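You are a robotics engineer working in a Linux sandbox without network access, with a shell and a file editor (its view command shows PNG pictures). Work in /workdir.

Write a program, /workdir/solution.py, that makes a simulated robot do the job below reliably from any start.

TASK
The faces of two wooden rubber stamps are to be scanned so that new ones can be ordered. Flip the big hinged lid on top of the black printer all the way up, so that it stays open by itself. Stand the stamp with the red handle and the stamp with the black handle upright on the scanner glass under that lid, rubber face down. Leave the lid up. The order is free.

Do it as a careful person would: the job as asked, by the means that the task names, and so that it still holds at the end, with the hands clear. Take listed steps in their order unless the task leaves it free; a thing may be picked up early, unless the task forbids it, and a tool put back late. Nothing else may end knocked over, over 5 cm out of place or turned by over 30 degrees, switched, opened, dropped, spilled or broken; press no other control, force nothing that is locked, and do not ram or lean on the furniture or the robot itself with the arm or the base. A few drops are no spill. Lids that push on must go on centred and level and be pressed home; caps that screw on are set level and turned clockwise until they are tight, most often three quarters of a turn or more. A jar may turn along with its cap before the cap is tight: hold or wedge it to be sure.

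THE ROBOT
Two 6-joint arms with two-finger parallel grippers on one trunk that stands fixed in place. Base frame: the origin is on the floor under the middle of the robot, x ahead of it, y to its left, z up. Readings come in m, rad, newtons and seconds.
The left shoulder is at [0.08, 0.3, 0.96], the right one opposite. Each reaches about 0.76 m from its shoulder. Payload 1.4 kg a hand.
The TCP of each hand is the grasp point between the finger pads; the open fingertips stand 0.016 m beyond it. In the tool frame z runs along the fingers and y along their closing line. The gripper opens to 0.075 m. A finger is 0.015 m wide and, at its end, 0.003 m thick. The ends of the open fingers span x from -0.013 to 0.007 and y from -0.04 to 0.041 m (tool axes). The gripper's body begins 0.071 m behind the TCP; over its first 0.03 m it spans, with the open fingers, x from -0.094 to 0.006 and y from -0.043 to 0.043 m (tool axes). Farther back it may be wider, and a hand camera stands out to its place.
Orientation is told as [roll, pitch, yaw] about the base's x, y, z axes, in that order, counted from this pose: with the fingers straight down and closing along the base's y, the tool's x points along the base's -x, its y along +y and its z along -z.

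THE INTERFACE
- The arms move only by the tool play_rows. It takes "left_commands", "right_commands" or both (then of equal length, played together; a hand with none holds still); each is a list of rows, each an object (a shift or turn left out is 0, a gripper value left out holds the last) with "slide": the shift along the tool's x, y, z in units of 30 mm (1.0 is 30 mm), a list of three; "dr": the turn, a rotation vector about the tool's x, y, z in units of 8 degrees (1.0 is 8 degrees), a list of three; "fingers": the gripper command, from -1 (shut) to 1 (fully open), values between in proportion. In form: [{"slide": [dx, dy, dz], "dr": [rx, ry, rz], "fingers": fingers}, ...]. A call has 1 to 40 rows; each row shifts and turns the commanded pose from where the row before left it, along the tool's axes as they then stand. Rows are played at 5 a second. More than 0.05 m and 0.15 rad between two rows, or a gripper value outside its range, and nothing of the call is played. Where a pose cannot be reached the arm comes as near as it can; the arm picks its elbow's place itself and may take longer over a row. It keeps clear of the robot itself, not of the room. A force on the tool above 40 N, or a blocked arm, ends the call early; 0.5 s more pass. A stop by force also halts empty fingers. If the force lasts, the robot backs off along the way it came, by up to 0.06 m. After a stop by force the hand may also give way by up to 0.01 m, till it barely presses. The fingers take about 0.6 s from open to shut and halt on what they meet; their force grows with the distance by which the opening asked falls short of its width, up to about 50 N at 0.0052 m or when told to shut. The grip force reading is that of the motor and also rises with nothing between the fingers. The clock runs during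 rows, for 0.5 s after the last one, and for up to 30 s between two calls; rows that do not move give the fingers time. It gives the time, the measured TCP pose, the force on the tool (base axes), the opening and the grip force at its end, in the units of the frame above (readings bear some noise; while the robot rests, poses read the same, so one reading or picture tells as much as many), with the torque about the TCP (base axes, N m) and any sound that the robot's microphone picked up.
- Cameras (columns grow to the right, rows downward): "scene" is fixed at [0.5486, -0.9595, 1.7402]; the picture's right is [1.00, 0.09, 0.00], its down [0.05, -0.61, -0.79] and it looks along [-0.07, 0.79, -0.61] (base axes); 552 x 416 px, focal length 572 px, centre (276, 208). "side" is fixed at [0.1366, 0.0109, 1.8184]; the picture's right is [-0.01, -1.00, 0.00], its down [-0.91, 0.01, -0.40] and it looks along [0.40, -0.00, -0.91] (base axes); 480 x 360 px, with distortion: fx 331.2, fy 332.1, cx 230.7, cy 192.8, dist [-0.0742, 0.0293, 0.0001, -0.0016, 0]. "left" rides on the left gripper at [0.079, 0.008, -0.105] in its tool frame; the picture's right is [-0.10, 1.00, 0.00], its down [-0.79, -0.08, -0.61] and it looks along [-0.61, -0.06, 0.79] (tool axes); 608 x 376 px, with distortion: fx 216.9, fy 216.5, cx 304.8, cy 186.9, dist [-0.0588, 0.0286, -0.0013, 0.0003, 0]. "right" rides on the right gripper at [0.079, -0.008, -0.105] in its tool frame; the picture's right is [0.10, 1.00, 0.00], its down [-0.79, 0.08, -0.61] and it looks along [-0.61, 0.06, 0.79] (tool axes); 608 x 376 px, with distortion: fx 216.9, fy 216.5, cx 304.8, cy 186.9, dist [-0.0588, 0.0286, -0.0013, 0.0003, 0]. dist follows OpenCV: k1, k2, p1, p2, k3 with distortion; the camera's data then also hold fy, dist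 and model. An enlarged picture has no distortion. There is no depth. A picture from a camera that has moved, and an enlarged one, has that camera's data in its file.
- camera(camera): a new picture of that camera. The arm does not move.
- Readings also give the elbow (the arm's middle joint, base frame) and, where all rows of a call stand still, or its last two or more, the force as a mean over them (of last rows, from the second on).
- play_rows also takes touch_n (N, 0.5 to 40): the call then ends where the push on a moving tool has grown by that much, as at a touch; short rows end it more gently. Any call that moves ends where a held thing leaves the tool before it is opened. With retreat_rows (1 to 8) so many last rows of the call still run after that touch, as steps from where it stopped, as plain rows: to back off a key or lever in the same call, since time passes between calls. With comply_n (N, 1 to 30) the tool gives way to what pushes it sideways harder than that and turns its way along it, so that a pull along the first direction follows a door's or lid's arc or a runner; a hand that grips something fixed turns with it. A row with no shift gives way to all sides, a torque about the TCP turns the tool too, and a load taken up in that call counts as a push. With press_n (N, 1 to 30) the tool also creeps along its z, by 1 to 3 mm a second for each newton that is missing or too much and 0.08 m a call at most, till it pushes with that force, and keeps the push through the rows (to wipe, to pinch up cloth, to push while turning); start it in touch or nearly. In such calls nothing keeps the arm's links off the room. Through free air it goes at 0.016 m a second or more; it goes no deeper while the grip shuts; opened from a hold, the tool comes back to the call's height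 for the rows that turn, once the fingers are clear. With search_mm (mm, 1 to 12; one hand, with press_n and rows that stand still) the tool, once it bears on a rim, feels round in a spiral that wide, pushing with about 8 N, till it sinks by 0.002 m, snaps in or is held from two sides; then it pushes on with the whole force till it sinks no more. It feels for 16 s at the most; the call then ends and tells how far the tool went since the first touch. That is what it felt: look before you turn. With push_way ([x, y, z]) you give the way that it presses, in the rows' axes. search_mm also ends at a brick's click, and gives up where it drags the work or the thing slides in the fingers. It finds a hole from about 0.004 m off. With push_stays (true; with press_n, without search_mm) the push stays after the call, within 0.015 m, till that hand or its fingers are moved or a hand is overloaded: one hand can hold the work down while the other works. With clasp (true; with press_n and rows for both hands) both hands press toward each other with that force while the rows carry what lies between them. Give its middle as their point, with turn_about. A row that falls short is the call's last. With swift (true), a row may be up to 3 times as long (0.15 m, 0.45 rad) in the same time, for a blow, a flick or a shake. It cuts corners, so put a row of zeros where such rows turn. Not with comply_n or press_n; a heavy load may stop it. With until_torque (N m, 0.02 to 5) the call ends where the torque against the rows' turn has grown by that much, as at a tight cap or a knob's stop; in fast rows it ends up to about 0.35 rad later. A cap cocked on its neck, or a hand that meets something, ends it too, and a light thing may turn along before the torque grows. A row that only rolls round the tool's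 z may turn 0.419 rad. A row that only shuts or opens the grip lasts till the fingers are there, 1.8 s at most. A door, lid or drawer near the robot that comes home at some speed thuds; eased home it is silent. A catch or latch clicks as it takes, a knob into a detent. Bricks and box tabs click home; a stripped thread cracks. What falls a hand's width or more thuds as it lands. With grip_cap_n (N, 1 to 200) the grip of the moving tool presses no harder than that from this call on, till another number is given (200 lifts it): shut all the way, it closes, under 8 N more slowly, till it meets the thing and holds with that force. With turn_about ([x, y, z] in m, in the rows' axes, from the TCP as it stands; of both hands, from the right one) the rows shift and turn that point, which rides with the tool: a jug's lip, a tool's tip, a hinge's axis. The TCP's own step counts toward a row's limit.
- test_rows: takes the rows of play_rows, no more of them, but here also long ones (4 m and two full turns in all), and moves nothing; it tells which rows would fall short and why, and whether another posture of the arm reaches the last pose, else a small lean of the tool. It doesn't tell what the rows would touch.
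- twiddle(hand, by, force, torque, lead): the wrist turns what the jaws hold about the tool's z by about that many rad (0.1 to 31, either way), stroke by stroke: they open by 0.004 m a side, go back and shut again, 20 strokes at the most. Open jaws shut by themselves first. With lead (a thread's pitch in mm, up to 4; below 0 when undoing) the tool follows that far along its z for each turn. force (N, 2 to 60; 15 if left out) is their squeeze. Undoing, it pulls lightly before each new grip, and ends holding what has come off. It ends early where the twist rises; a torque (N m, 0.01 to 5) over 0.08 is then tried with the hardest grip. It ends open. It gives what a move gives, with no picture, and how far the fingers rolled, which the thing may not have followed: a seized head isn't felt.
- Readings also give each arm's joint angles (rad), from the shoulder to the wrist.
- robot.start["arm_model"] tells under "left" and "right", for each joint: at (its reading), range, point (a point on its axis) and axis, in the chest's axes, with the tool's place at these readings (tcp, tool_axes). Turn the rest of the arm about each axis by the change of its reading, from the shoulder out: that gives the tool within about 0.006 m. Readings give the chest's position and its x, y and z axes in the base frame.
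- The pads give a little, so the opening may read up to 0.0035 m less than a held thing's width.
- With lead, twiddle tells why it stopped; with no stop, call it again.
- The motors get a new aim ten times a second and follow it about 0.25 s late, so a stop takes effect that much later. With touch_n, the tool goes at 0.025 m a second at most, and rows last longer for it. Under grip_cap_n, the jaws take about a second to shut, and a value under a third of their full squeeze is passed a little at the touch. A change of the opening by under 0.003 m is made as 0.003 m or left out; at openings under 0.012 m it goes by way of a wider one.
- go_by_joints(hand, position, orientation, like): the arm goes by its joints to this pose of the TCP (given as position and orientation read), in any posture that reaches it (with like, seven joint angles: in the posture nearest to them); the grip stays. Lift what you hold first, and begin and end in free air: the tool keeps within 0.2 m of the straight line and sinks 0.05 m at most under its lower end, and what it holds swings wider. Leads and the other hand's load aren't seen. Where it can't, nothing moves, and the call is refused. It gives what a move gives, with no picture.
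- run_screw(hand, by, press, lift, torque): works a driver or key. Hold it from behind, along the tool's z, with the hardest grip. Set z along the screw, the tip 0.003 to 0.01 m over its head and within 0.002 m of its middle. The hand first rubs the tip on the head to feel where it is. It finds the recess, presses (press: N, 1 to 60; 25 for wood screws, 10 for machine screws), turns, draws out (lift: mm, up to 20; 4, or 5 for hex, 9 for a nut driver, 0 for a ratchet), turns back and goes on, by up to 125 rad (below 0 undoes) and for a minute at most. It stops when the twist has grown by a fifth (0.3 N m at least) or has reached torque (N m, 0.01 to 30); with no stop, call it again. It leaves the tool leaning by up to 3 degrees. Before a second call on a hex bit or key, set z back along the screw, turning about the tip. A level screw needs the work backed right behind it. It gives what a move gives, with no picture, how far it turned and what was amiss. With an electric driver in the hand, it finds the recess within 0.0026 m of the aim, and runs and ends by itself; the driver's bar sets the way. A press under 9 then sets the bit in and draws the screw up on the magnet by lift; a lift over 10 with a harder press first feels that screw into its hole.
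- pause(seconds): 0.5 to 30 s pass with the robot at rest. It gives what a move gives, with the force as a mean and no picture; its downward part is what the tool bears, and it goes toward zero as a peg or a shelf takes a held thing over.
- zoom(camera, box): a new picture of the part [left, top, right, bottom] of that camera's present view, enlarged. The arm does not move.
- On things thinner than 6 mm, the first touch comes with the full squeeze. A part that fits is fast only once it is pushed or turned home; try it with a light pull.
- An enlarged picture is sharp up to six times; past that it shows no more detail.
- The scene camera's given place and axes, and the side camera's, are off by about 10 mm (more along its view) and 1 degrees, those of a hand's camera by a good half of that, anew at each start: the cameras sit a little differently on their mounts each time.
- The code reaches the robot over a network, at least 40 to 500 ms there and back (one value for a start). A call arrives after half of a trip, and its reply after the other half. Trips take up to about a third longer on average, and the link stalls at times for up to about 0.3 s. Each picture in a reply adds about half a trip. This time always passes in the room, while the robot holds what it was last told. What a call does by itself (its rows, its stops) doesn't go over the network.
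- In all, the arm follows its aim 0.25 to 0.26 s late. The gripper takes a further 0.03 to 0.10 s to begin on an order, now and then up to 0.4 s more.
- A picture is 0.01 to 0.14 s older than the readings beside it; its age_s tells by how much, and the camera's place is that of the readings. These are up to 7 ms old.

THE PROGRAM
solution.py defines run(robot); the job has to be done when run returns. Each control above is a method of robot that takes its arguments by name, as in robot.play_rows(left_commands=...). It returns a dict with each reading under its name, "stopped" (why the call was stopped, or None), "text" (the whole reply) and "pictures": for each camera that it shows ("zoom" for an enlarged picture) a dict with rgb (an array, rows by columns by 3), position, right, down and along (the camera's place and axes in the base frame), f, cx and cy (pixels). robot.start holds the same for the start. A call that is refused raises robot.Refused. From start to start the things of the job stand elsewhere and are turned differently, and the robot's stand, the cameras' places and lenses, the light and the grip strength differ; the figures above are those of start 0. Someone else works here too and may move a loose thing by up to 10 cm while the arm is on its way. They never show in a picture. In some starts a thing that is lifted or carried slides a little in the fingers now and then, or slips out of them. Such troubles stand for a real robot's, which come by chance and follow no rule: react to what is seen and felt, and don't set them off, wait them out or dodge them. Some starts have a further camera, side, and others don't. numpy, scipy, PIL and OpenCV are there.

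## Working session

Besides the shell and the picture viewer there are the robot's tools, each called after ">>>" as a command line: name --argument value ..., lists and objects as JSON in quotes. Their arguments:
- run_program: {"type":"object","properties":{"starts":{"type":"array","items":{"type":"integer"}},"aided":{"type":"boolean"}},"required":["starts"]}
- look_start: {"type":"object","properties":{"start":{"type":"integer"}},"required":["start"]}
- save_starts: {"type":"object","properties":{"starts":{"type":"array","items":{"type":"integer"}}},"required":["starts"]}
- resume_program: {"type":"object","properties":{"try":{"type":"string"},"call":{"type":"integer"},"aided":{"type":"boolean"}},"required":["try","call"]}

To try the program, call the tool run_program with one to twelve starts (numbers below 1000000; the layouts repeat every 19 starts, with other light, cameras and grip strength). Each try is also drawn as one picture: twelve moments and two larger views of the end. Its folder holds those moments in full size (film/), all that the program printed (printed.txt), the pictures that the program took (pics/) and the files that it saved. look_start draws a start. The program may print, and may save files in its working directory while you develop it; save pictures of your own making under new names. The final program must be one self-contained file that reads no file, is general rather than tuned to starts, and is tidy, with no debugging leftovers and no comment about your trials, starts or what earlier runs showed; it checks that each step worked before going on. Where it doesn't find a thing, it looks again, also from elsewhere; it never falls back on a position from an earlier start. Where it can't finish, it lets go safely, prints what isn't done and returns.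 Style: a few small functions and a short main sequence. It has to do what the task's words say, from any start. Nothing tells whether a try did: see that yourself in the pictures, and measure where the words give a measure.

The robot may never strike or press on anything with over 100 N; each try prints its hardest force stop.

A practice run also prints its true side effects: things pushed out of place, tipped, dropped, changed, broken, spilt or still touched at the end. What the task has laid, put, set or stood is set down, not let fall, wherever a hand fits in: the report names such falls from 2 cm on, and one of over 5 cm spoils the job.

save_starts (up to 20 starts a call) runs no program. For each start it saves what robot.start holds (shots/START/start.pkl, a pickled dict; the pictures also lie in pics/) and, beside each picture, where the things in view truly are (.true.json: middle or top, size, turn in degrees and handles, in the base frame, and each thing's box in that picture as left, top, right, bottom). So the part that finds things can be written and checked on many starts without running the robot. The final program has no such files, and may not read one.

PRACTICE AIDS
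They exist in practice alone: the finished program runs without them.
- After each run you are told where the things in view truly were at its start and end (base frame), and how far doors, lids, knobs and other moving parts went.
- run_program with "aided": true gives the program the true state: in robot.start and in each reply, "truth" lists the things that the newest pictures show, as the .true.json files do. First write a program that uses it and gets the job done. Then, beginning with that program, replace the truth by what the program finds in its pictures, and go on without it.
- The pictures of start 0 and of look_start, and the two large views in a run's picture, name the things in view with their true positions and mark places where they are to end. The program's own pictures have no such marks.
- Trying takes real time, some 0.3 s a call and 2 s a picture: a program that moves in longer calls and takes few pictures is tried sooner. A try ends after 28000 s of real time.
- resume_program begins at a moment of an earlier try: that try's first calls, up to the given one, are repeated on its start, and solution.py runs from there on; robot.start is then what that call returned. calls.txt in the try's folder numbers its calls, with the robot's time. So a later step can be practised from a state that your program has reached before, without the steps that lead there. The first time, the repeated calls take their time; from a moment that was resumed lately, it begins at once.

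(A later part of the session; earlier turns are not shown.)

```bash
cd /workdir && for r in runs/066_*; do echo "## $r: prise $(grep -c '^prise_lid' $r/log.txt) swing $(grep -c '^swing_lid' $r/log.txt) ease $(grep -c '^ease_home' $r/log.txt) $(grep -h '^== \(raise_lid\|prise_lid\|carry\|close_in\)' $r/log.txt | tr '\n' ' ' | sed 's/== //g') $(cat $r/printed.txt)"; grep -h "stopped\|OUT-OF\|^anchor" $r/log.txt | sed -E 's/  +/ /g; s/ w 0\.0[0-9]*//; s/\] \[[-0-9. ]*\] F/] F/' | cut -c1-170; done
cp dev/main.py solution.py; cmp solution.py dev/main_v13.py; wc -l solution.py; sed -n 168,215p solution.py; sed -n 592,640p solution.py
```

```text
## runs/066_start4011: prise 12 swing 9 ease 15 prise_lid True raise_lid True close_in True carry True close_in True carry True  
anchor off [ 2.1 0.2 -4.9] moved [-0.1 -1.3 -1. ] dt 0.9 
anchor off [ 3.5 -0.7 -9.5] moved [ 0.2 -1.2 -0.5] dt 1.0 
## runs/066_start4017: prise 19 swing 7 ease 18 prise_lid True raise_lid True close_in True carry True close_in True carry True  
prise_lid:553 t76 [ 0.0442 -0.0786 -0.0092] e [ -7.5 -15.9 -31. ] F [0. 0. 1.] j4 -1.33 el119 stopped in row 3 (right hand): the held thing left the tool; the commanded p
raise_lid:602 t85 [ 0.0423 -0.0857 0.0594] e [ 53.3 -27.4 -5.5] F [-0. -0. -1.] j4 -1.23 el120 stopped in row 4 (right hand): the held thing left the tool; the commanded 
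anchor off [ 0. -2.4 -0.8] moved [ 0. -0.8 -0.4] dt 1.0 
anchor off [ 1.7 -1.2 -12.9] moved [ 0.1 -0.4 -0.3] dt 1.0 
777 solution.py
        joints, miss = self.solve(point, axes)
        return 2 * miss + max(joints[2] - np.radians(157), 0) ** 2

    def move(self, point, turn=None, push=(0, 0, 0), step=0.03, opening=None):
        """Goes straight to a pose, with the soft joints wound up so that the tip pushes with `push` N there."""
        self.goal, self.turn = point, self.turn if turn is None else self.frame.axes @ turn
        joints, _ = self.solve(self.frame.world(point), self.turn)
        joints = joints + self.frame.axes @ push @ self.forward(joints)[2][:3] / STIFFNESS
        place, axes, _ = self.forward(np.clip(joints, *(self.range + [0.005, -0.005]).T))
        return self.play(self.rows_to(place - axes @ self.tip, axes, step), opening, pushing=any(push))

    def rows_to(self, place, axes, step):
        """Rows that take the command to a pose. They are rounded, and each makes up for the rounding before it."""
        here, held = self.command
        count = max(np.linalg.norm(place - here) / step, Rotation.from_matrix(held.T @ axes).magnitude() / 0.12)
        rows = []
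        for left in range(int(np.clip(np.ceil(count), 1, 40)), 0, -1):
            slide = ((place - here) @ held / left / 0.03).round(2)
            twist = (Rotation.from_matrix(held.T @ axes).as_rotvec(degrees=True) / left / 8).round(2)
            here, held = here + held @ slide * 0.03, held @ Rotation.from_rotvec(8 * twist, degrees=True).as_matrix()
            rows.append({"slide": slide.tolist(), "dr": twist.tolist()})
        self.command = here, held
        return rows

    def stand_by(self, point, yaw, tilt, opening=None):
        """Goes to a pose in free air, drawn back toward the shoulder as far as the arm needs."""
        places = [point - back * heading(self.bearing(point)) for back in np.arange(0, 0.2, 0.015)]
        self.move(next((p for p in places if self.reaches(p, aim(yaw, tilt))), point), aim(yaw, tilt), opening=opening)

    def play(self, rows, opening=None, pushing=False, **options):
        """Plays rows, and tells whether they ran to their end. A stop unwinds a push, a joint's limit does not."""
        if opening is not None:
            rows[0]["fingers"] = 2 * opening / 0.075 - 1
        self.reading = self.robot.play_rows(**{self.hand + "_commands": rows}, **options)
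        stopped, short = self.reading["stopped"], "out of reach" in self.reading["text"]
        if stopped or (short and not pushing):
            self.command = self.pose()
        return not (stopped or short)

    def anchor(self):
        """In free air, makes the robot's command and the record of it the same again; stops leave them apart."""
        place, angles, joints = (self.reading[self.hand + name] for name in ("_position", "_orientation", "_joint angles"))
        with suppress(self.robot.Refused):
            command = self.pose()
            self.reading = self.robot.go_by_joints(hand=self.hand, position=place, orientation=angles, like=joints)
            self.command = command

    def grip(self, opening, **options):
    return False


def raise_lid(arm, hinge):
    """Lifts the loose lid's edge, then gets well under the lid with shut fingers and pushes it upright."""
    if lid_angle(arm, hinge) < 20:
        arm.move(arm.at(), aim(*LIFTING), push=(4, 0, 4), step=0.012)
        arm.move(under_lid(hinge, lid_angle(arm, hinge) + 3, 0.215), push=(2, 0, 6), step=0.012)
        swing_lid(arm, hinge, 0.21, 21)
    clear = [hinge[0] - 0.28, *arm.at()[1:]]
    if not arm.move(clear, aim(*LIFTING), step=0.015):  # a call ends early where the lid leaves the finger
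        arm.move(clear, step=0.015)
    arm.anchor()
    arm.tip, hinge = SHUT_TIPS, hinge - [0, 0.02, 0]
    arm.move(under_lid(hinge, 9, 0.28), opening=0)
    arm.move(under_lid(hinge, 12, 0.2), step=0.015)
    swing_lid(arm, hinge, 0.18, 70)
    still_under = np.linalg.norm(arm.at() - hinge) < 0.22
    return still_under and ease_home(arm, hinge)


def open_lid(arm, watcher, printer):
    """Opens the lid with a hand that is turned on its side, while the other hand's camera checks the result."""
    arm.move([0.42, -0.2, 0.97], aim(0, 50, -45), opening=0.06)
    arm.frame, arm.tip = printer, LOWER_TIP
    middle = np.interp(printer.origin[0], [0.49, 0.59], [-0.04, -0.085])
    top, front, stops = touch_top(arm, middle), 0.0, 0
    for y in middle + np.array([0, -0.015, 0.015, -0.025, 0.025]):
        edge = touch_edge(arm, y, top)
        front = front if edge is None else edge
        if edge is None or prise_lid(arm, y, top, edge):
            stops += raise_lid(arm, np.array([front + HINGE, y, top]))
        arm.move(arm.at() - [0.06, 0, 0], step=0.012)
        arm.tip = LOWER_TIP
        arm.move([-0.06, y, top + 0.12], aim(*SEEKING))
        arm.anchor()
        if stops and (stops > 1 or lid_stands(watcher, printer)):
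            break
    arm.frame, arm.tip = Frame(), PADS
    arm.move([0.38, -0.32, 1.0], aim(0, 35))
    if stops < 2 and not lid_stands(watcher, printer):
        raise Unfinished("the lid is not up, and no stamp is on the glass")
    if not stops:
        print("Not done: the lid stands open, but was not felt to reach its stop")


# ---------------------------------------------------------------- the stamps

def plan_spot(arm, printer, taken):
```

>>> run_program --starts '[6004,6005,6007,6009,6010,6012,6013,6014,6017,6019,6021,6022]'

```text
start 6004: the program ran to its end; ended at 191 s after 152 calls; force stops 0; side effects: none; picture: runs/067_start6004/film.png
truly, at the start (base frame, m): scanner lid middle [0.664, -0.07, 0.855], turned to -0.0 degrees (shut 0.0, open 88.0); paid stamp middle [0.396, 0.277, 0.754], turned -145.0 degrees; scanner glass top [0.663, -0.07, 0.842], turned -90.0 degrees; true copy stamp middle [0.481, 0.225, 0.754], turned -118.0 degrees; printer power key middle [0.561, -0.254, 0.864], slid to -0.0 (shut 0.0, open 0.002); printer copy key middle [0.587, -0.254, 0.864], slid to -0.0 (shut 0.0, open 0.002); printer test page key middle [0.613, -0.254, 0.864], slid to -0.0 (shut 0.0, open 0.002); handwritten note middle [0.545, -0.404, 0.75], its own corners [[0.452, -0.452, 0.75], [0.626, -0.471, 0.75], [0.638, -0.356, 0.75], [0.464, -0.338, 0.75]], 100% lying open; printer head cleaning key middle [0.639, -0.254, 0.864], slid to -0.0 (shut 0.0, open 0.002); printer output flap middle [0.535, -0.102, 0.787], turned to 0.0 degrees (shut 0.0, open 88.0); paper slip middle [0.424, -0.095, 0.72], its own corners [[0.415, -0.145, 0.72], [0.474, -0.08, 0.72], [0.434, -0.044, 0.72], [0.375, -0.109, 0.72]], 100% lying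 open; usb lead middle [0.544, -0.543, 0.768]; power strip switch middle [0.667, -0.431, 0.783], turned to 12.0 degrees (shut -12.0, open 12.0); paper cassette middle [0.609, -0.102, 0.734], slid to 0.0 (shut 0.0, open 0.165); wad of copy paper middle [0.623, -0.102, 0.733], turned -90.0 degrees; printer plug middle [0.711, -0.421, 0.784], turned 12.0 degrees
truly, at the end (base frame, m): scanner lid middle [0.778, -0.069, 0.987], turned to 88.0 degrees (shut 0.0, open 88.0); paid stamp middle [0.616, -0.056, 0.876], turned -136.0 degrees; scanner glass top [0.663, -0.07, 0.842], turned -90.0 degrees; true copy stamp middle [0.655, 0.001, 0.876], turned -134.0 degrees; printer power key middle [0.561, -0.254, 0.864], slid to -0.0 (shut 0.0, open 0.002); printer copy key middle [0.587, -0.254, 0.864], slid to -0.0 (shut 0.0, open 0.002); printer test page key middle [0.613, -0.254, 0.864], slid to -0.0 (shut 0.0, open 0.002); printer head cleaning key middle [0.639, -0.254, 0.864], slid to -0.0 (shut 0.0, open 0.002); handwritten note middle [0.545, -0.404, 0.75], its own corners [[0.452, -0.452, 0.75], [0.626, -0.471, 0.75], [0.638, -0.356, 0.75], [0.464, -0.338, 0.75]], 100% lying open; printer output flap middle [0.536, -0.102, 0.787], turned to 0.0 degrees (shut 0.0, open 88.0); paper slip middle [0.424, -0.095, 0.72], its own corners [[0.415, -0.145, 0.72], [0.474, -0.08, 0.72], [0.434, -0.044, 0.72], [0.375, -0.109, 0.72]], 100% lying open; usb lead middle [0.544, -0.543, 0.768]; power strip switch middle [0.667, -0.431, 0.783], turned to 12.0 degrees (shut -12.0, open 12.0); calculator zero key middle [0.461, -0.637, 0.781], slid to -0.0 (shut 0.0, open 0.002); calculator point key middle [0.48, -0.64, 0.781], slid to -0.0 (shut 0.0, open 0.002); printer plug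 middle [0.711, -0.421, 0.784], turned 12.0 degrees
truly, parts that move: scanner lid turns from 0 (shut) to 88 (open) degrees: -0 at the start, -0 to 88 on the way, 88 at the end; printer power key slides from 0 (shut) to 2 (open) mm: -0 at the start, -0 to -0 on the way, -0 at the end; printer copy key slides from 0 (shut) to 2 (open) mm: -0 at the start, -0 to -0 on the way, -0 at the end; printer test page key slides from 0 (shut) to 2 (open) mm: -0 at the start, -0 to -0 on the way, -0 at the end; printer head cleaning key slides from 0 (shut) to 2 (open) mm: -0 at the start, -0 to -0 on the way, -0 at the end; printer output flap turns from 0 (shut) to 88 (open) degrees: 0 at the start, 0 to 0 on the way, 0 at the end; power strip switch turns from -12 (shut) to 12 (open) degrees: 12 at the start, 12 to 12 on the way, 12 at the end; paper cassette slides from 0 (shut) to 165 (open) mm: 0 at the start, 0 to 0 on the way, 0 at the end

start 6005: the program ran to its end; ended at 223 s after 160 calls; force stops 0; side effects: none; picture: runs/067_start6005/film.png
truly, at the start (base frame, m): scanner lid middle [0.664, -0.12, 0.855], turned to -0.0 degrees (shut 0.0, open 88.0); paid stamp middle [0.407, 0.137, 0.754], turned -58.0 degrees; scanner glass top [0.663, -0.12, 0.842], turned -90.0 degrees; true copy stamp middle [0.467, 0.305, 0.754], turned 129.0 degrees; printer power key middle [0.561, -0.304, 0.864], slid to -0.0 (shut 0.0, open 0.002); printer copy key middle [0.587, -0.304, 0.864], slid to -0.0 (shut 0.0, open 0.002); printer test page key middle [0.613, -0.304, 0.864], slid to -0.0 (shut 0.0, open 0.002); printer output flap middle [0.535, -0.152, 0.787], turned to 0.0 degrees (shut 0.0, open 88.0); paper slip middle [0.424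, -0.145, 0.72], its own corners [[0.415, -0.195, 0.72], [0.474, -0.13, 0.72], [0.434, -0.094, 0.72], [0.375, -0.159, 0.72]], 100% lying open; printer head cleaning key middle [0.639, -0.304, 0.864], slid to -0.0 (shut 0.0, open 0.002); handwritten note middle [0.545, -0.454, 0.75], its own corners [[0.452, -0.502, 0.75], [0.626, -0.521, 0.75], [0.638, -0.406, 0.75], [0.464, -0.388, 0.75]], 100% lying open; paper cassette middle [0.609, -0.152, 0.734], slid to 0.0 (shut 0.0, open 0.165); wad of copy paper middle [0.623, -0.152, 0.733], turned -90.0 degrees; power strip switch middle [0.667, -0.481, 0.783], turned to 12.0 degrees (shut -12.0, open 12.0); usb lead middle [0.544, -0.593, 0.768]; printer middle [0.681, -0.152, 0.794], turned -90.0 degrees
truly, at the end (base frame, m): scanner lid middle [0.785, -0.119, 0.987], turned to 88.0 degrees (shut 0.0, open 88.0); paid stamp middle [0.651, -0.047, 0.876], turned -73.0 degrees; scanner glass top [0.67, -0.118, 0.842], turned -91.0 degrees; true copy stamp middle [0.616, -0.101, 0.876], turned 92.0 degrees; printer power key middle [0.564, -0.299, 0.864], slid to -0.0 (shut 0.0, open 0.002); printer copy key middle [0.59, -0.3, 0.864], slid to -0.0 (shut 0.0, open 0.002); printer test page key middle [0.616, -0.301, 0.864], slid to -0.0 (shut 0.0, open 0.002); printer head cleaning key middle [0.642, -0.301, 0.864], slid to -0.0 (shut 0.0, open 0.002); printer output flap middle [0.542, -0.147, 0.787], turned to 0.0 degrees (shut 0.0, open 88.0); handwritten note middle [0.545, -0.454, 0.75], its own corners [[0.452, -0.502, 0.75], [0.626, -0.521, 0.75], [0.638, -0.406, 0.75], [0.464, -0.388, 0.75]], 100% lying open; paper slip middle [0.424, -0.145, 0.72], its own corners [[0.415, -0.195, 0.72], [0.474, -0.13, 0.72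], [0.434, -0.094, 0.72], [0.375, -0.159, 0.72]], 100% lying open; usb lead middle [0.544, -0.593, 0.768]; power strip switch middle [0.667, -0.481, 0.783], turned to 12.0 degrees (shut -12.0, open 12.0); paper cassette middle [0.616, -0.148, 0.734], slid to 0.0 (shut 0.0, open 0.165); wad of copy paper middle [0.629, -0.149, 0.733], turned -91.0 degrees; printer plug middle [0.711, -0.471, 0.784], turned 12.0 degrees
truly, parts that move: scanner lid turns from 0 (shut) to 88 (open) degrees: -0 at the start, -0 to 88 on the way, 88 at the end; printer power key slides from 0 (shut) to 2 (open) mm: -0 at the start, -0 to -0 on the way, -0 at the end; printer copy key slides from 0 (shut) to 2 (open) mm: -0 at the start, -0 to -0 on the way, -0 at the end; printer test page key slides from 0 (shut) to 2 (open) mm: -0 at the start, -0 to -0 on the way, -0 at the end; printer output flap turns from 0 (shut) to 88 (open) degrees: 0 at the start, 0 to 0 on the way, 0 at the end; printer head cleaning key slides from 0 (shut) to 2 (open) mm: -0 at the start, -0 to -0 on the way, -0 at the end; paper cassette slides from 0 (shut) to 165 (open) mm: 0 at the start, 0 to 0 on the way, 0 at the end; power strip switch turns from -12 (shut) to 12 (open) degrees: 12 at the start, 12 to 12 on the way, 12 at the end

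start 6007: the program ran to its end; ended at 212 s after 164 calls; force stops 0; side effects: none; picture: runs/067_start6007/film.png
truly, at the start (base frame, m): scanner lid middle [0.664, -0.12, 0.855], turned to -0.0 degrees (shut 0.0, open 88.0); paid stamp middle [0.498, 0.175, 0.754], turned -22.0 degrees; scanner glass top [0.663, -0.12, 0.842], turned -90.0 degrees; true copy stamp middle [0.52, 0.247, 0.754], turned 109.0 degrees; printer power key middle [0.561, -0.304, 0.864], slid to -0.0 (shut 0.0, open 0.002); printer copy key middle [0.587, -0.304, 0.864], slid to -0.0 (shut 0.0, open 0.002); printer test page key middle [0.613, -0.304, 0.864], slid to -0.0 (shut 0.0, open 0.002); printer output flap middle [0.535, -0.152, 0.787], turned to 0.0 degrees (shut 0.0, open 88.0); paper slip middle [0.424, -0.145, 0.72], its own corners [[0.415, -0.195, 0.72], [0.474, -0.13, 0.72], [0.434, -0.094, 0.72], [0.375, -0.159, 0.72]], 100% lying open; printer head cleaning key middle [0.639, -0.304, 0.864], slid to -0.0 (shut 0.0, open 0.002); handwritten note middle [0.545, -0.454, 0.75], its own corners [[0.452, -0.502, 0.75], [0.626, -0.521, 0.75], [0.638, -0.406, 0.75], [0.464, -0.388, 0.75]], 100% lying open; paper cassette middle [0.609, -0.152, 0.734], slid to 0.0 (shut 0.0, open 0.165); wad of copy paper middle [0.623, -0.152, 0.733], turned -90.0 degrees; usb lead middle [0.544, -0.593, 0.768]; printer middle [0.681, -0.152, 0.794], turned -90.0 degrees; printer cord middle [0.73, -0.388, 0.763]
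truly, at the end (base frame, m): scanner lid middle [0.78, -0.119, 0.987], turned to 88.0 degrees (shut 0.0, open 88.0); paid stamp middle [0.616, -0.104, 0.876], turned -43.0 degrees; scanner glass top [0.666, -0.119, 0.842], turned -90.0 degrees; true copy stamp middle [0.652, -0.046, 0.876], turned 85.0 degrees; printer power key middle [0.563, -0.303, 0.864], slid to -0.0 (shut 0.0, open 0.002); printer copy key middle [0.589, -0.303, 0.864], slid to -0.0 (shut 0.0, open 0.002); printer test page key middle [0.615, -0.303, 0.864], slid to -0.0 (shut 0.0, open 0.002); printer head cleaning key middle [0.641, -0.303, 0.864], slid to -0.0 (shut 0.0, open 0.002); printer output flap middle [0.538, -0.151, 0.787], turned to 0.0 degrees (shut 0.0, open 88.0); handwritten note middle [0.545, -0.454, 0.75], its own corners [[0.452, -0.502, 0.75], [0.626, -0.521, 0.75], [0.638, -0.406, 0.75], [0.464, -0.388, 0.75]], 100% lying open; paper slip middle [0.424, -0.145, 0.72], its own corners [[0.415, -0.195, 0.72], [0.474, -0.13, 0.72], [0.434, -0.094, 0.72], [0.375, -0.159, 0.72]], 100% lying open; usb lead middle [0.544, -0.593, 0.768]; paper cassette middle [0.612, -0.151, 0.734], slid to 0.0 (shut 0.0, open 0.165); power strip switch middle [0.667, -0.481, 0.783], turned to 12.0 degrees (shut -12.0, open 12.0); wad of copy paper middle [0.626, -0.151, 0.733], turned -90.0 degrees; printer plug middle [0.711, -0.471, 0.784], turned 12.0 degrees
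truly, parts that move: scanner lid turns from 0 (shut) to 88 (open) degrees: -0 at the start, -0 to 88 on the way, 88 at the end; printer power key slides from 0 (shut) to 2 (open) mm: -0 at the start, -0 to -0 on the way, -0 at the end; printer copy key slides from 0 (shut) to 2 (open) mm: -0 at the start, -0 to -0 on the way, -0 at the end; printer test page key slides from 0 (shut) to 2 (open) mm: -0 at the start, -0 to -0 on the way, -0 at the end; printer output flap turns from 0 (shut) to 88 (open) degrees: 0 at the start, 0 to 0 on the way, 0 at the end; printer head cleaning key slides from 0 (shut) to 2 (open) mm: -0 at the start, -0 to -0 on the way, -0 at the end; paper cassette slides from 0 (shut) to 165 (open) mm: 0 at the start, 0 to 0 on the way, 0 at the end; ink port flap turns from 0 (shut) to 100 (open) degrees: -0 at the start, -0 to -0 on the way, -0 at the end

start 6009: the program ran to its end; ended at 225 s after 147 calls; force stops 0; side effects: none; picture: runs/067_start6009/film.png
truly, at the start (base frame, m): scanner lid middle [0.714, -0.07, 0.855], turned to -0.0 degrees (shut 0.0, open 88.0); paid stamp middle [0.593, 0.191, 0.754], turned 108.0 degrees; scanner glass top [0.713, -0.07, 0.842], turned -90.0 degrees; true copy stamp middle [0.501, 0.214, 0.754], turned -96.0 degrees; printer power key middle [0.611, -0.254, 0.864], slid to -0.0 (shut 0.0, open 0.002); printer copy key middle [0.637, -0.254, 0.864], slid to -0.0 (shut 0.0, open 0.002); handwritten note middle [0.595, -0.404, 0.75], its own corners [[0.502, -0.452, 0.75], [0.676, -0.471, 0.75], [0.688, -0.356, 0.75], [0.514, -0.338, 0.75]], 100% lying open; printer test page key middle [0.663, -0.254, 0.864], slid to -0.0 (shut 0.0, open 0.002); paper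 slip middle [0.474, -0.095, 0.72], its own corners [[0.465, -0.145, 0.72], [0.524, -0.08, 0.72], [0.484, -0.044, 0.72], [0.425, -0.109, 0.72]], 100% lying open; printer output flap middle [0.585, -0.102, 0.787], turned to 0.0 degrees (shut 0.0, open 88.0); printer head cleaning key middle [0.689, -0.254, 0.864], slid to -0.0 (shut 0.0, open 0.002); usb lead middle [0.594, -0.543, 0.768]; power strip switch middle [0.717, -0.431, 0.783], turned to 12.0 degrees (shut -12.0, open 12.0); paper cassette middle [0.659, -0.102, 0.734], slid to 0.0 (shut 0.0, open 0.165); calculator zero key middle [0.511, -0.637, 0.781], slid to -0.0 (shut 0.0, open 0.002); wad of copy paper middle [0.673, -0.102, 0.733], turned -90.0 degrees
truly, at the end (base frame, m): scanner lid middle [0.83, -0.069, 0.987], turned to 88.0 degrees (shut 0.0, open 88.0); paid stamp middle [0.693, 0.016, 0.876], turned 95.0 degrees; scanner glass top [0.715, -0.07, 0.842], turned -90.0 degrees; true copy stamp middle [0.656, -0.047, 0.876], turned -115.0 degrees; printer power key middle [0.614, -0.254, 0.864], slid to -0.0 (shut 0.0, open 0.002); printer copy key middle [0.64, -0.254, 0.864], slid to -0.0 (shut 0.0, open 0.002); printer test page key middle [0.666, -0.254, 0.864], slid to -0.0 (shut 0.0, open 0.002); handwritten note middle [0.595, -0.404, 0.75], its own corners [[0.502, -0.452, 0.75], [0.676, -0.471, 0.75], [0.688, -0.356, 0.75], [0.514, -0.338, 0.75]], 100% lying open; printer head cleaning key middle [0.692, -0.254, 0.864], slid to -0.0 (shut 0.0, open 0.002); paper slip middle [0.474, -0.095, 0.72], its own corners [[0.465, -0.145, 0.72], [0.524, -0.08, 0.72], [0.484, -0.044, 0.72], [0.425, -0.109, 0.72]], 100% lying open; printer output flap middle [0.588, -0.103, 0.787], turned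 to 0.0 degrees (shut 0.0, open 88.0); usb lead middle [0.594, -0.543, 0.768]; calculator zero key middle [0.511, -0.637, 0.781], slid to -0.0 (shut 0.0, open 0.002); calculator point key middle [0.53, -0.64, 0.781], slid to -0.0 (shut 0.0, open 0.002); power strip switch middle [0.717, -0.431, 0.783], turned to 12.0 degrees (shut -12.0, open 12.0); calculator double zero key middle [0.507, -0.657, 0.781], slid to -0.0 (shut 0.0, open 0.002)
truly, parts that move: scanner lid turns from 0 (shut) to 88 (open) degrees: -0 at the start, -0 to 88 on the way, 88 at the end; printer power key slides from 0 (shut) to 2 (open) mm: -0 at the start, -0 to -0 on the way, -0 at the end; printer copy key slides from 0 (shut) to 2 (open) mm: -0 at the start, -0 to -0 on the way, -0 at the end; printer test page key slides from 0 (shut) to 2 (open) mm: -0 at the start, -0 to -0 on the way, -0 at the end; printer output flap turns from 0 (shut) to 88 (open) degrees: 0 at the start, 0 to 0 on the way, 0 at the end; printer head cleaning key slides from 0 (shut) to 2 (open) mm: -0 at the start, -0 to -0 on the way, -0 at the end; power strip switch turns from -12 (shut) to 12 (open) degrees: 12 at the start, 12 to 12 on the way, 12 at the end; paper cassette slides from 0 (shut) to 165 (open) mm: 0 at the start, 0 to 0 on the way, 0 at the end

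start 6010: the program ran to its end; ended at 201 s after 150 calls; force stops 0; side effects: none; picture: runs/067_start6010/film.png
truly, at the start (base frame, m): scanner lid middle [0.664, -0.07, 0.855], turned to -0.0 degrees (shut 0.0, open 88.0); paid stamp middle [0.502, 0.243, 0.754], turned 14.0 degrees; scanner glass top [0.663, -0.07, 0.842], turned -90.0 degrees; true copy stamp middle [0.412, 0.216, 0.754], turned -128.0 degrees; printer power key middle [0.561, -0.254, 0.864], slid to -0.0 (shut 0.0, open 0.002); printer copy key middle [0.587, -0.254, 0.864], slid to -0.0 (shut 0.0, open 0.002); printer test page key middle [0.613, -0.254, 0.864], slid to -0.0 (shut 0.0, open 0.002); handwritten note middle [0.545, -0.404, 0.75], its own corners [[0.452, -0.452, 0.75], [0.626, -0.471, 0.75], [0.638, -0.356, 0.75], [0.464, -0.338, 0.75]], 100% lying open; printer head cleaning key middle [0.639, -0.254, 0.864], slid to -0.0 (shut 0.0, open 0.002); printer output flap middle [0.535, -0.102, 0.787], turned to 0.0 degrees (shut 0.0, open 88.0); paper slip middle [0.424, -0.095, 0.72], its own corners [[0.415, -0.145, 0.72], [0.474, -0.08, 0.72], [0.434, -0.044, 0.72], [0.375, -0.109, 0.72]], 100% lying open; usb lead middle [0.544, -0.543, 0.768]; paper cassette middle [0.609, -0.102, 0.734], slid to 0.0 (shut 0.0, open 0.165); wad of copy paper middle [0.623, -0.102, 0.733], turned -90.0 degrees; printer plug middle [0.711, -0.421, 0.784], turned 12.0 degrees; printer cord middle [0.73, -0.338, 0.763]
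truly, at the end (base frame, m): scanner lid middle [0.78, -0.069, 0.987], turned to 88.0 degrees (shut 0.0, open 88.0); paid stamp middle [0.662, 0.011, 0.876], turned -5.0 degrees; scanner glass top [0.666, -0.07, 0.842], turned -90.0 degrees; true copy stamp middle [0.622, -0.051, 0.876], turned -124.0 degrees; printer power key middle [0.564, -0.255, 0.864], slid to -0.0 (shut 0.0, open 0.002); printer copy key middle [0.59, -0.255, 0.864], slid to -0.0 (shut 0.0, open 0.002); printer test page key middle [0.616, -0.254, 0.864], slid to -0.0 (shut 0.0, open 0.002); printer head cleaning key middle [0.642, -0.254, 0.864], slid to -0.0 (shut 0.0, open 0.002); handwritten note middle [0.545, -0.404, 0.75], its own corners [[0.452, -0.452, 0.75], [0.626, -0.471, 0.75], [0.638, -0.356, 0.75], [0.464, -0.338, 0.75]], 100% lying open; printer output flap middle [0.538, -0.103, 0.787], turned to 0.0 degrees (shut 0.0, open 88.0); paper slip middle [0.424, -0.095, 0.72], its own corners [[0.415, -0.145, 0.72], [0.474, -0.08, 0.72], [0.434, -0.044, 0.72], [0.375, -0.109, 0.72]], 100% lying open; usb lead middle [0.544, -0.543, 0.768]; power strip switch middle [0.667, -0.431, 0.783], turned to 12.0 degrees (shut -12.0, open 12.0); calculator zero key middle [0.461, -0.637, 0.781], slid to -0.0 (shut 0.0, open 0.002); calculator point key middle [0.48, -0.64, 0.781], slid to -0.0 (shut 0.0, open 0.002); printer plug middle [0.711, -0.421, 0.784], turned 12.0 degrees
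truly, parts that move: scanner lid turns from 0 (shut) to 88 (open) degrees: -0 at the start, -0 to 88 on the way, 88 at the end; printer power key slides from 0 (shut) to 2 (open) mm: -0 at the start, -0 to -0 on the way, -0 at the end; printer copy key slides from 0 (shut) to 2 (open) mm: -0 at the start, -0 to -0 on the way, -0 at the end; printer test page key slides from 0 (shut) to 2 (open) mm: -0 at the start, -0 to -0 on the way, -0 at the end; printer head cleaning key slides from 0 (shut) to 2 (open) mm: -0 at the start, -0 to -0 on the way, -0 at the end; printer output flap turns from 0 (shut) to 88 (open) degrees: 0 at the start, 0 to 0 on the way, 0 at the end; paper cassette slides from 0 (shut) to 165 (open) mm: 0 at the start, 0 to 0 on the way, 0 at the end; ink port flap turns from 0 (shut) to 100 (open) degrees: -0 at the start, -0 to -0 on the way, -0 at the end

start 6012: the program ran to its end; ended at 214 s after 157 calls; force stops 1, the hardest at 40 N; side effects: none; picture: runs/067_start6012/film.png
truly, at the start (base frame, m): scanner lid middle [0.714, -0.12, 0.855], turned to -0.0 degrees (shut 0.0, open 88.0); paid stamp middle [0.433, 0.215, 0.754], turned 44.0 degrees; scanner glass top [0.713, -0.12, 0.842], turned -90.0 degrees; true copy stamp middle [0.533, 0.302, 0.754], turned 100.0 degrees; printer power key middle [0.611, -0.304, 0.864], slid to -0.0 (shut 0.0, open 0.002); paper slip middle [0.474, -0.145, 0.72], its own corners [[0.465, -0.195, 0.72], [0.524, -0.13, 0.72], [0.484, -0.094, 0.72], [0.425, -0.159, 0.72]], 100% lying open; printer copy key middle [0.637, -0.304, 0.864], slid to -0.0 (shut 0.0, open 0.002); printer output flap middle [0.585, -0.152, 0.787], turned to 0.0 degrees (shut 0.0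, open 88.0); printer test page key middle [0.663, -0.304, 0.864], slid to -0.0 (shut 0.0, open 0.002); handwritten note middle [0.595, -0.454, 0.75], its own corners [[0.502, -0.502, 0.75], [0.676, -0.521, 0.75], [0.688, -0.406, 0.75], [0.514, -0.388, 0.75]], 100% lying open; printer head cleaning key middle [0.689, -0.304, 0.864], slid to -0.0 (shut 0.0, open 0.002); paper cassette middle [0.659, -0.152, 0.734], slid to 0.0 (shut 0.0, open 0.165); wad of copy paper middle [0.673, -0.152, 0.733], turned -90.0 degrees; usb lead middle [0.594, -0.593, 0.768]; power strip switch middle [0.717, -0.481, 0.783], turned to 12.0 degrees (shut -12.0, open 12.0); printer middle [0.731, -0.152, 0.794], turned -90.0 degrees
truly, at the end (base frame, m): scanner lid middle [0.834, -0.119, 0.987], turned to 88.0 degrees (shut 0.0, open 88.0); paid stamp middle [0.709, -0.035, 0.876], turned 18.0 degrees; scanner glass top [0.719, -0.122, 0.842], turned -89.0 degrees; true copy stamp middle [0.668, -0.094, 0.876], turned 67.0 degrees; printer power key middle [0.621, -0.307, 0.864], slid to -0.0 (shut 0.0, open 0.002); printer copy key middle [0.647, -0.307, 0.864], slid to -0.0 (shut 0.0, open 0.002); printer test page key middle [0.673, -0.307, 0.864], slid to -0.0 (shut 0.0, open 0.002); paper slip middle [0.474, -0.145, 0.72], its own corners [[0.465, -0.195, 0.72], [0.524, -0.13, 0.72], [0.484, -0.094, 0.72], [0.425, -0.159, 0.72]], 100% lying open; printer output flap middle [0.592, -0.156, 0.787], turned to 0.0 degrees (shut 0.0, open 88.0); printer head cleaning key middle [0.699, -0.306, 0.864], slid to -0.0 (shut 0.0, open 0.002); handwritten note middle [0.595, -0.454, 0.75], its own corners [[0.502, -0.502, 0.75], [0.676, -0.52, 0.75], [0.688, -0.406, 0.75], [0.514, -0.388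, 0.75]], 100% lying open; usb lead middle [0.594, -0.593, 0.768]; paper cassette middle [0.666, -0.155, 0.734], slid to 0.0 (shut 0.0, open 0.165); power strip switch middle [0.717, -0.476, 0.783], turned to 12.0 degrees (shut -12.0, open 12.0); wad of copy paper middle [0.68, -0.154, 0.733], turned -89.0 degrees; calculator zero key middle [0.511, -0.687, 0.781], slid to -0.0 (shut 0.0, open 0.002)
truly, parts that move: scanner lid turns from 0 (shut) to 88 (open) degrees: -0 at the start, -0 to 88 on the way, 88 at the end; printer power key slides from 0 (shut) to 2 (open) mm: -0 at the start, -0 to -0 on the way, -0 at the end; printer copy key slides from 0 (shut) to 2 (open) mm: -0 at the start, -0 to -0 on the way, -0 at the end; printer output flap turns from 0 (shut) to 88 (open) degrees: 0 at the start, 0 to 0 on the way, 0 at the end; printer test page key slides from 0 (shut) to 2 (open) mm: -0 at the start, -0 to -0 on the way, -0 at the end; printer head cleaning key slides from 0 (shut) to 2 (open) mm: -0 at the start, -0 to -0 on the way, -0 at the end; paper cassette slides from 0 (shut) to 165 (open) mm: 0 at the start, 0 to 0 on the way, 0 at the end; power strip switch turns from -12 (shut) to 12 (open) degrees: 12 at the start, 12 to 12 on the way, 12 at the end

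start 6013: the program ran to its end; ended at 226 s after 169 calls; force stops 0; side effects: none; picture: runs/067_start6013/film.png
truly, at the start (base frame, m): scanner lid middle [0.714, -0.07, 0.855], turned to -0.0 degrees (shut 0.0, open 88.0); paid stamp middle [0.463, 0.246, 0.754], turned -36.0 degrees; scanner glass top [0.713, -0.07, 0.842], turned -90.0 degrees; true copy stamp middle [0.582, 0.153, 0.754], turned -24.0 degrees; printer power key middle [0.611, -0.254, 0.864], slid to -0.0 (shut 0.0, open 0.002); printer copy key middle [0.637, -0.254, 0.864], slid to -0.0 (shut 0.0, open 0.002); handwritten note middle [0.595, -0.404, 0.75], its own corners [[0.502, -0.452, 0.75], [0.676, -0.471, 0.75], [0.688, -0.356, 0.75], [0.514, -0.338, 0.75]], 100% lying open; printer test page key middle [0.663, -0.254, 0.864], slid to -0.0 (shut 0.0, open 0.002); paper slip middle [0.474, -0.095, 0.72], its own corners [[0.465, -0.145, 0.72], [0.524, -0.08, 0.72], [0.484, -0.044, 0.72], [0.425, -0.109, 0.72]], 100% lying open; printer output flap middle [0.585, -0.102, 0.787], turned to 0.0 degrees (shut 0.0, open 88.0); printer head cleaning key middle [0.689, -0.254, 0.864], slid to -0.0 (shut 0.0, open 0.002); usb lead middle [0.594, -0.543, 0.768]; paper cassette middle [0.659, -0.102, 0.734], slid to 0.0 (shut 0.0, open 0.165); calculator zero key middle [0.511, -0.637, 0.781], slid to -0.0 (shut 0.0, open 0.002); wad of copy paper middle [0.673, -0.102, 0.733], turned -90.0 degrees; calculator point key middle [0.53, -0.64, 0.781], slid to -0.0 (shut 0.0, open 0.002)
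truly, at the end (base frame, m): scanner lid middle [0.833, -0.069, 0.987], turned to 88.0 degrees (shut 0.0, open 88.0); paid stamp middle [0.652, -0.056, 0.876], turned -60.0 degrees; scanner glass top [0.719, -0.072, 0.842], turned -89.0 degrees; true copy stamp middle [0.696, 0.003, 0.876], turned -34.0 degrees; printer power key middle [0.62, -0.258, 0.864], slid to -0.0 (shut 0.0, open 0.002); printer copy key middle [0.646, -0.258, 0.864], slid to -0.0 (shut 0.0, open 0.002); printer test page key middle [0.672, -0.257, 0.864], slid to -0.0 (shut 0.0, open 0.002); handwritten note middle [0.595, -0.404, 0.75], its own corners [[0.502, -0.452, 0.75], [0.676, -0.47, 0.75], [0.688, -0.356, 0.75], [0.514, -0.338, 0.75]], 100% lying open; printer head cleaning key middle [0.698, -0.257, 0.864], slid to -0.0 (shut 0.0, open 0.002); printer output flap middle [0.592, -0.107, 0.787], turned to 0.0 degrees (shut 0.0, open 88.0); paper slip middle [0.474, -0.095, 0.72], its own corners [[0.465, -0.145, 0.72], [0.524, -0.08, 0.72], [0.484, -0.044, 0.72], [0.425, -0.109, 0.72]], 100% lying open; usb lead middle [0.594, -0.543, 0.768]; calculator zero key middle [0.511, -0.637, 0.781], slid to -0.0 (shut 0.0, open 0.002); calculator point key middle [0.53, -0.64, 0.781], slid to -0.0 (shut 0.0, open 0.002); power strip switch middle [0.717, -0.426, 0.783], turned to 12.0 degrees (shut -12.0, open 12.0); calculator double zero key middle [0.507, -0.657, 0.781], slid to -0.0 (shut 0.0, open 0.002)
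truly, parts that move: scanner lid turns from 0 (shut) to 88 (open) degrees: -0 at the start, -0 to 88 on the way, 88 at the end; printer power key slides from 0 (shut) to 2 (open) mm: -0 at the start, -0 to -0 on the way, -0 at the end; printer copy key slides from 0 (shut) to 2 (open) mm: -0 at the start, -0 to -0 on the way, -0 at the end; printer test page key slides from 0 (shut) to 2 (open) mm: -0 at the start, -0 to -0 on the way, -0 at the end; printer output flap turns from 0 (shut) to 88 (open) degrees: 0 at the start, 0 to 0 on the way, 0 at the end; printer head cleaning key slides from 0 (shut) to 2 (open) mm: -0 at the start, -0 to -0 on the way, -0 at the end; paper cassette slides from 0 (shut) to 165 (open) mm: 0 at the start, 0 to 0 on the way, 0 at the end; calculator zero key slides from 0 (shut) to 2 (open) mm: -0 at the start, -0 to -0 on the way, -0 at the end

start 6014: the program ran to its end; ended at 191 s after 149 calls; force stops 0; side effects: none; picture: runs/067_start6014/film.png
truly, at the start (base frame, m): scanner lid middle [0.714, -0.07, 0.855], turned to -0.0 degrees (shut 0.0, open 88.0); paid stamp middle [0.598, 0.171, 0.754], turned 145.0 degrees; scanner glass top [0.713, -0.07, 0.842], turned -90.0 degrees; true copy stamp middle [0.486, 0.336, 0.754], turned -40.0 degrees; printer power key middle [0.611, -0.254, 0.864], slid to -0.0 (shut 0.0, open 0.002); printer copy key middle [0.637, -0.254, 0.864], slid to -0.0 (shut 0.0, open 0.002); handwritten note middle [0.595, -0.404, 0.75], its own corners [[0.502, -0.452, 0.75], [0.676, -0.471, 0.75], [0.688, -0.356, 0.75], [0.514, -0.338, 0.75]], 100% lying open; printer test page key middle [0.663, -0.254, 0.864], slid to -0.0 (shut 0.0, open 0.002); paper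 slip middle [0.474, -0.095, 0.72], its own corners [[0.465, -0.145, 0.72], [0.524, -0.08, 0.72], [0.484, -0.044, 0.72], [0.425, -0.109, 0.72]], 100% lying open; printer output flap middle [0.585, -0.102, 0.787], turned to 0.0 degrees (shut 0.0, open 88.0); printer head cleaning key middle [0.689, -0.254, 0.864], slid to -0.0 (shut 0.0, open 0.002); usb lead middle [0.594, -0.543, 0.768]; paper cassette middle [0.659, -0.102, 0.734], slid to 0.0 (shut 0.0, open 0.165); wad of copy paper middle [0.673, -0.102, 0.733], turned -90.0 degrees; calculator zero key middle [0.511, -0.637, 0.781], slid to -0.0 (shut 0.0, open 0.002); calculator point key middle [0.53, -0.64, 0.781], slid to -0.0 (shut 0.0, open 0.002)
truly, at the end (base frame, m): scanner lid middle [0.832, -0.069, 0.987], turned to 88.0 degrees (shut 0.0, open 88.0); paid stamp middle [0.69, 0.007, 0.876], turned 134.0 degrees; scanner glass top [0.718, -0.072, 0.842], turned -89.0 degrees; true copy stamp middle [0.655, -0.053, 0.876], turned -74.0 degrees; printer power key middle [0.62, -0.259, 0.864], slid to -0.0 (shut 0.0, open 0.002); printer copy key middle [0.646, -0.258, 0.864], slid to -0.0 (shut 0.0, open 0.002); printer test page key middle [0.672, -0.258, 0.864], slid to -0.0 (shut 0.0, open 0.002); handwritten note middle [0.595, -0.404, 0.75], its own corners [[0.502, -0.452, 0.75], [0.676, -0.47, 0.75], [0.688, -0.356, 0.75], [0.514, -0.338, 0.75]], 100% lying open; printer head cleaning key middle [0.698, -0.257, 0.864], slid to -0.0 (shut 0.0, open 0.002); printer output flap middle [0.591, -0.108, 0.787], turned to 0.0 degrees (shut 0.0, open 88.0); paper slip middle [0.474, -0.095, 0.72], its own corners [[0.465, -0.145, 0.72], [0.524, -0.08, 0.72], [0.484, -0.044, 0.72], [0.425, -0.109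, 0.72]], 100% lying open; usb lead middle [0.594, -0.543, 0.768]; calculator zero key middle [0.511, -0.637, 0.781], slid to -0.0 (shut 0.0, open 0.002); calculator point key middle [0.53, -0.64, 0.781], slid to -0.0 (shut 0.0, open 0.002); power strip switch middle [0.717, -0.426, 0.783], turned to 12.0 degrees (shut -12.0, open 12.0); calculator double zero key middle [0.507, -0.657, 0.781], slid to -0.0 (shut 0.0, open 0.002)
truly, parts that move: scanner lid turns from 0 (shut) to 88 (open) degrees: -0 at the start, -0 to 88 on the way, 88 at the end; printer power key slides from 0 (shut) to 2 (open) mm: -0 at the start, -0 to -0 on the way, -0 at the end; printer copy key slides from 0 (shut) to 2 (open) mm: -0 at the start, -0 to -0 on the way, -0 at the end; printer test page key slides from 0 (shut) to 2 (open) mm: -0 at the start, -0 to -0 on the way, -0 at the end; printer output flap turns from 0 (shut) to 88 (open) degrees: 0 at the start, 0 to 0 on the way, 0 at the end; printer head cleaning key slides from 0 (shut) to 2 (open) mm: -0 at the start, -0 to -0 on the way, -0 at the end; paper cassette slides from 0 (shut) to 165 (open) mm: 0 at the start, 0 to 0 on the way, 0 at the end; calculator zero key slides from 0 (shut) to 2 (open) mm: -0 at the start, -0 to -0 on the way, -0 at the end

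start 6017: the program ran to its end; ended at 211 s after 149 calls; force stops 0; side effects: none; picture: runs/067_start6017/film.png
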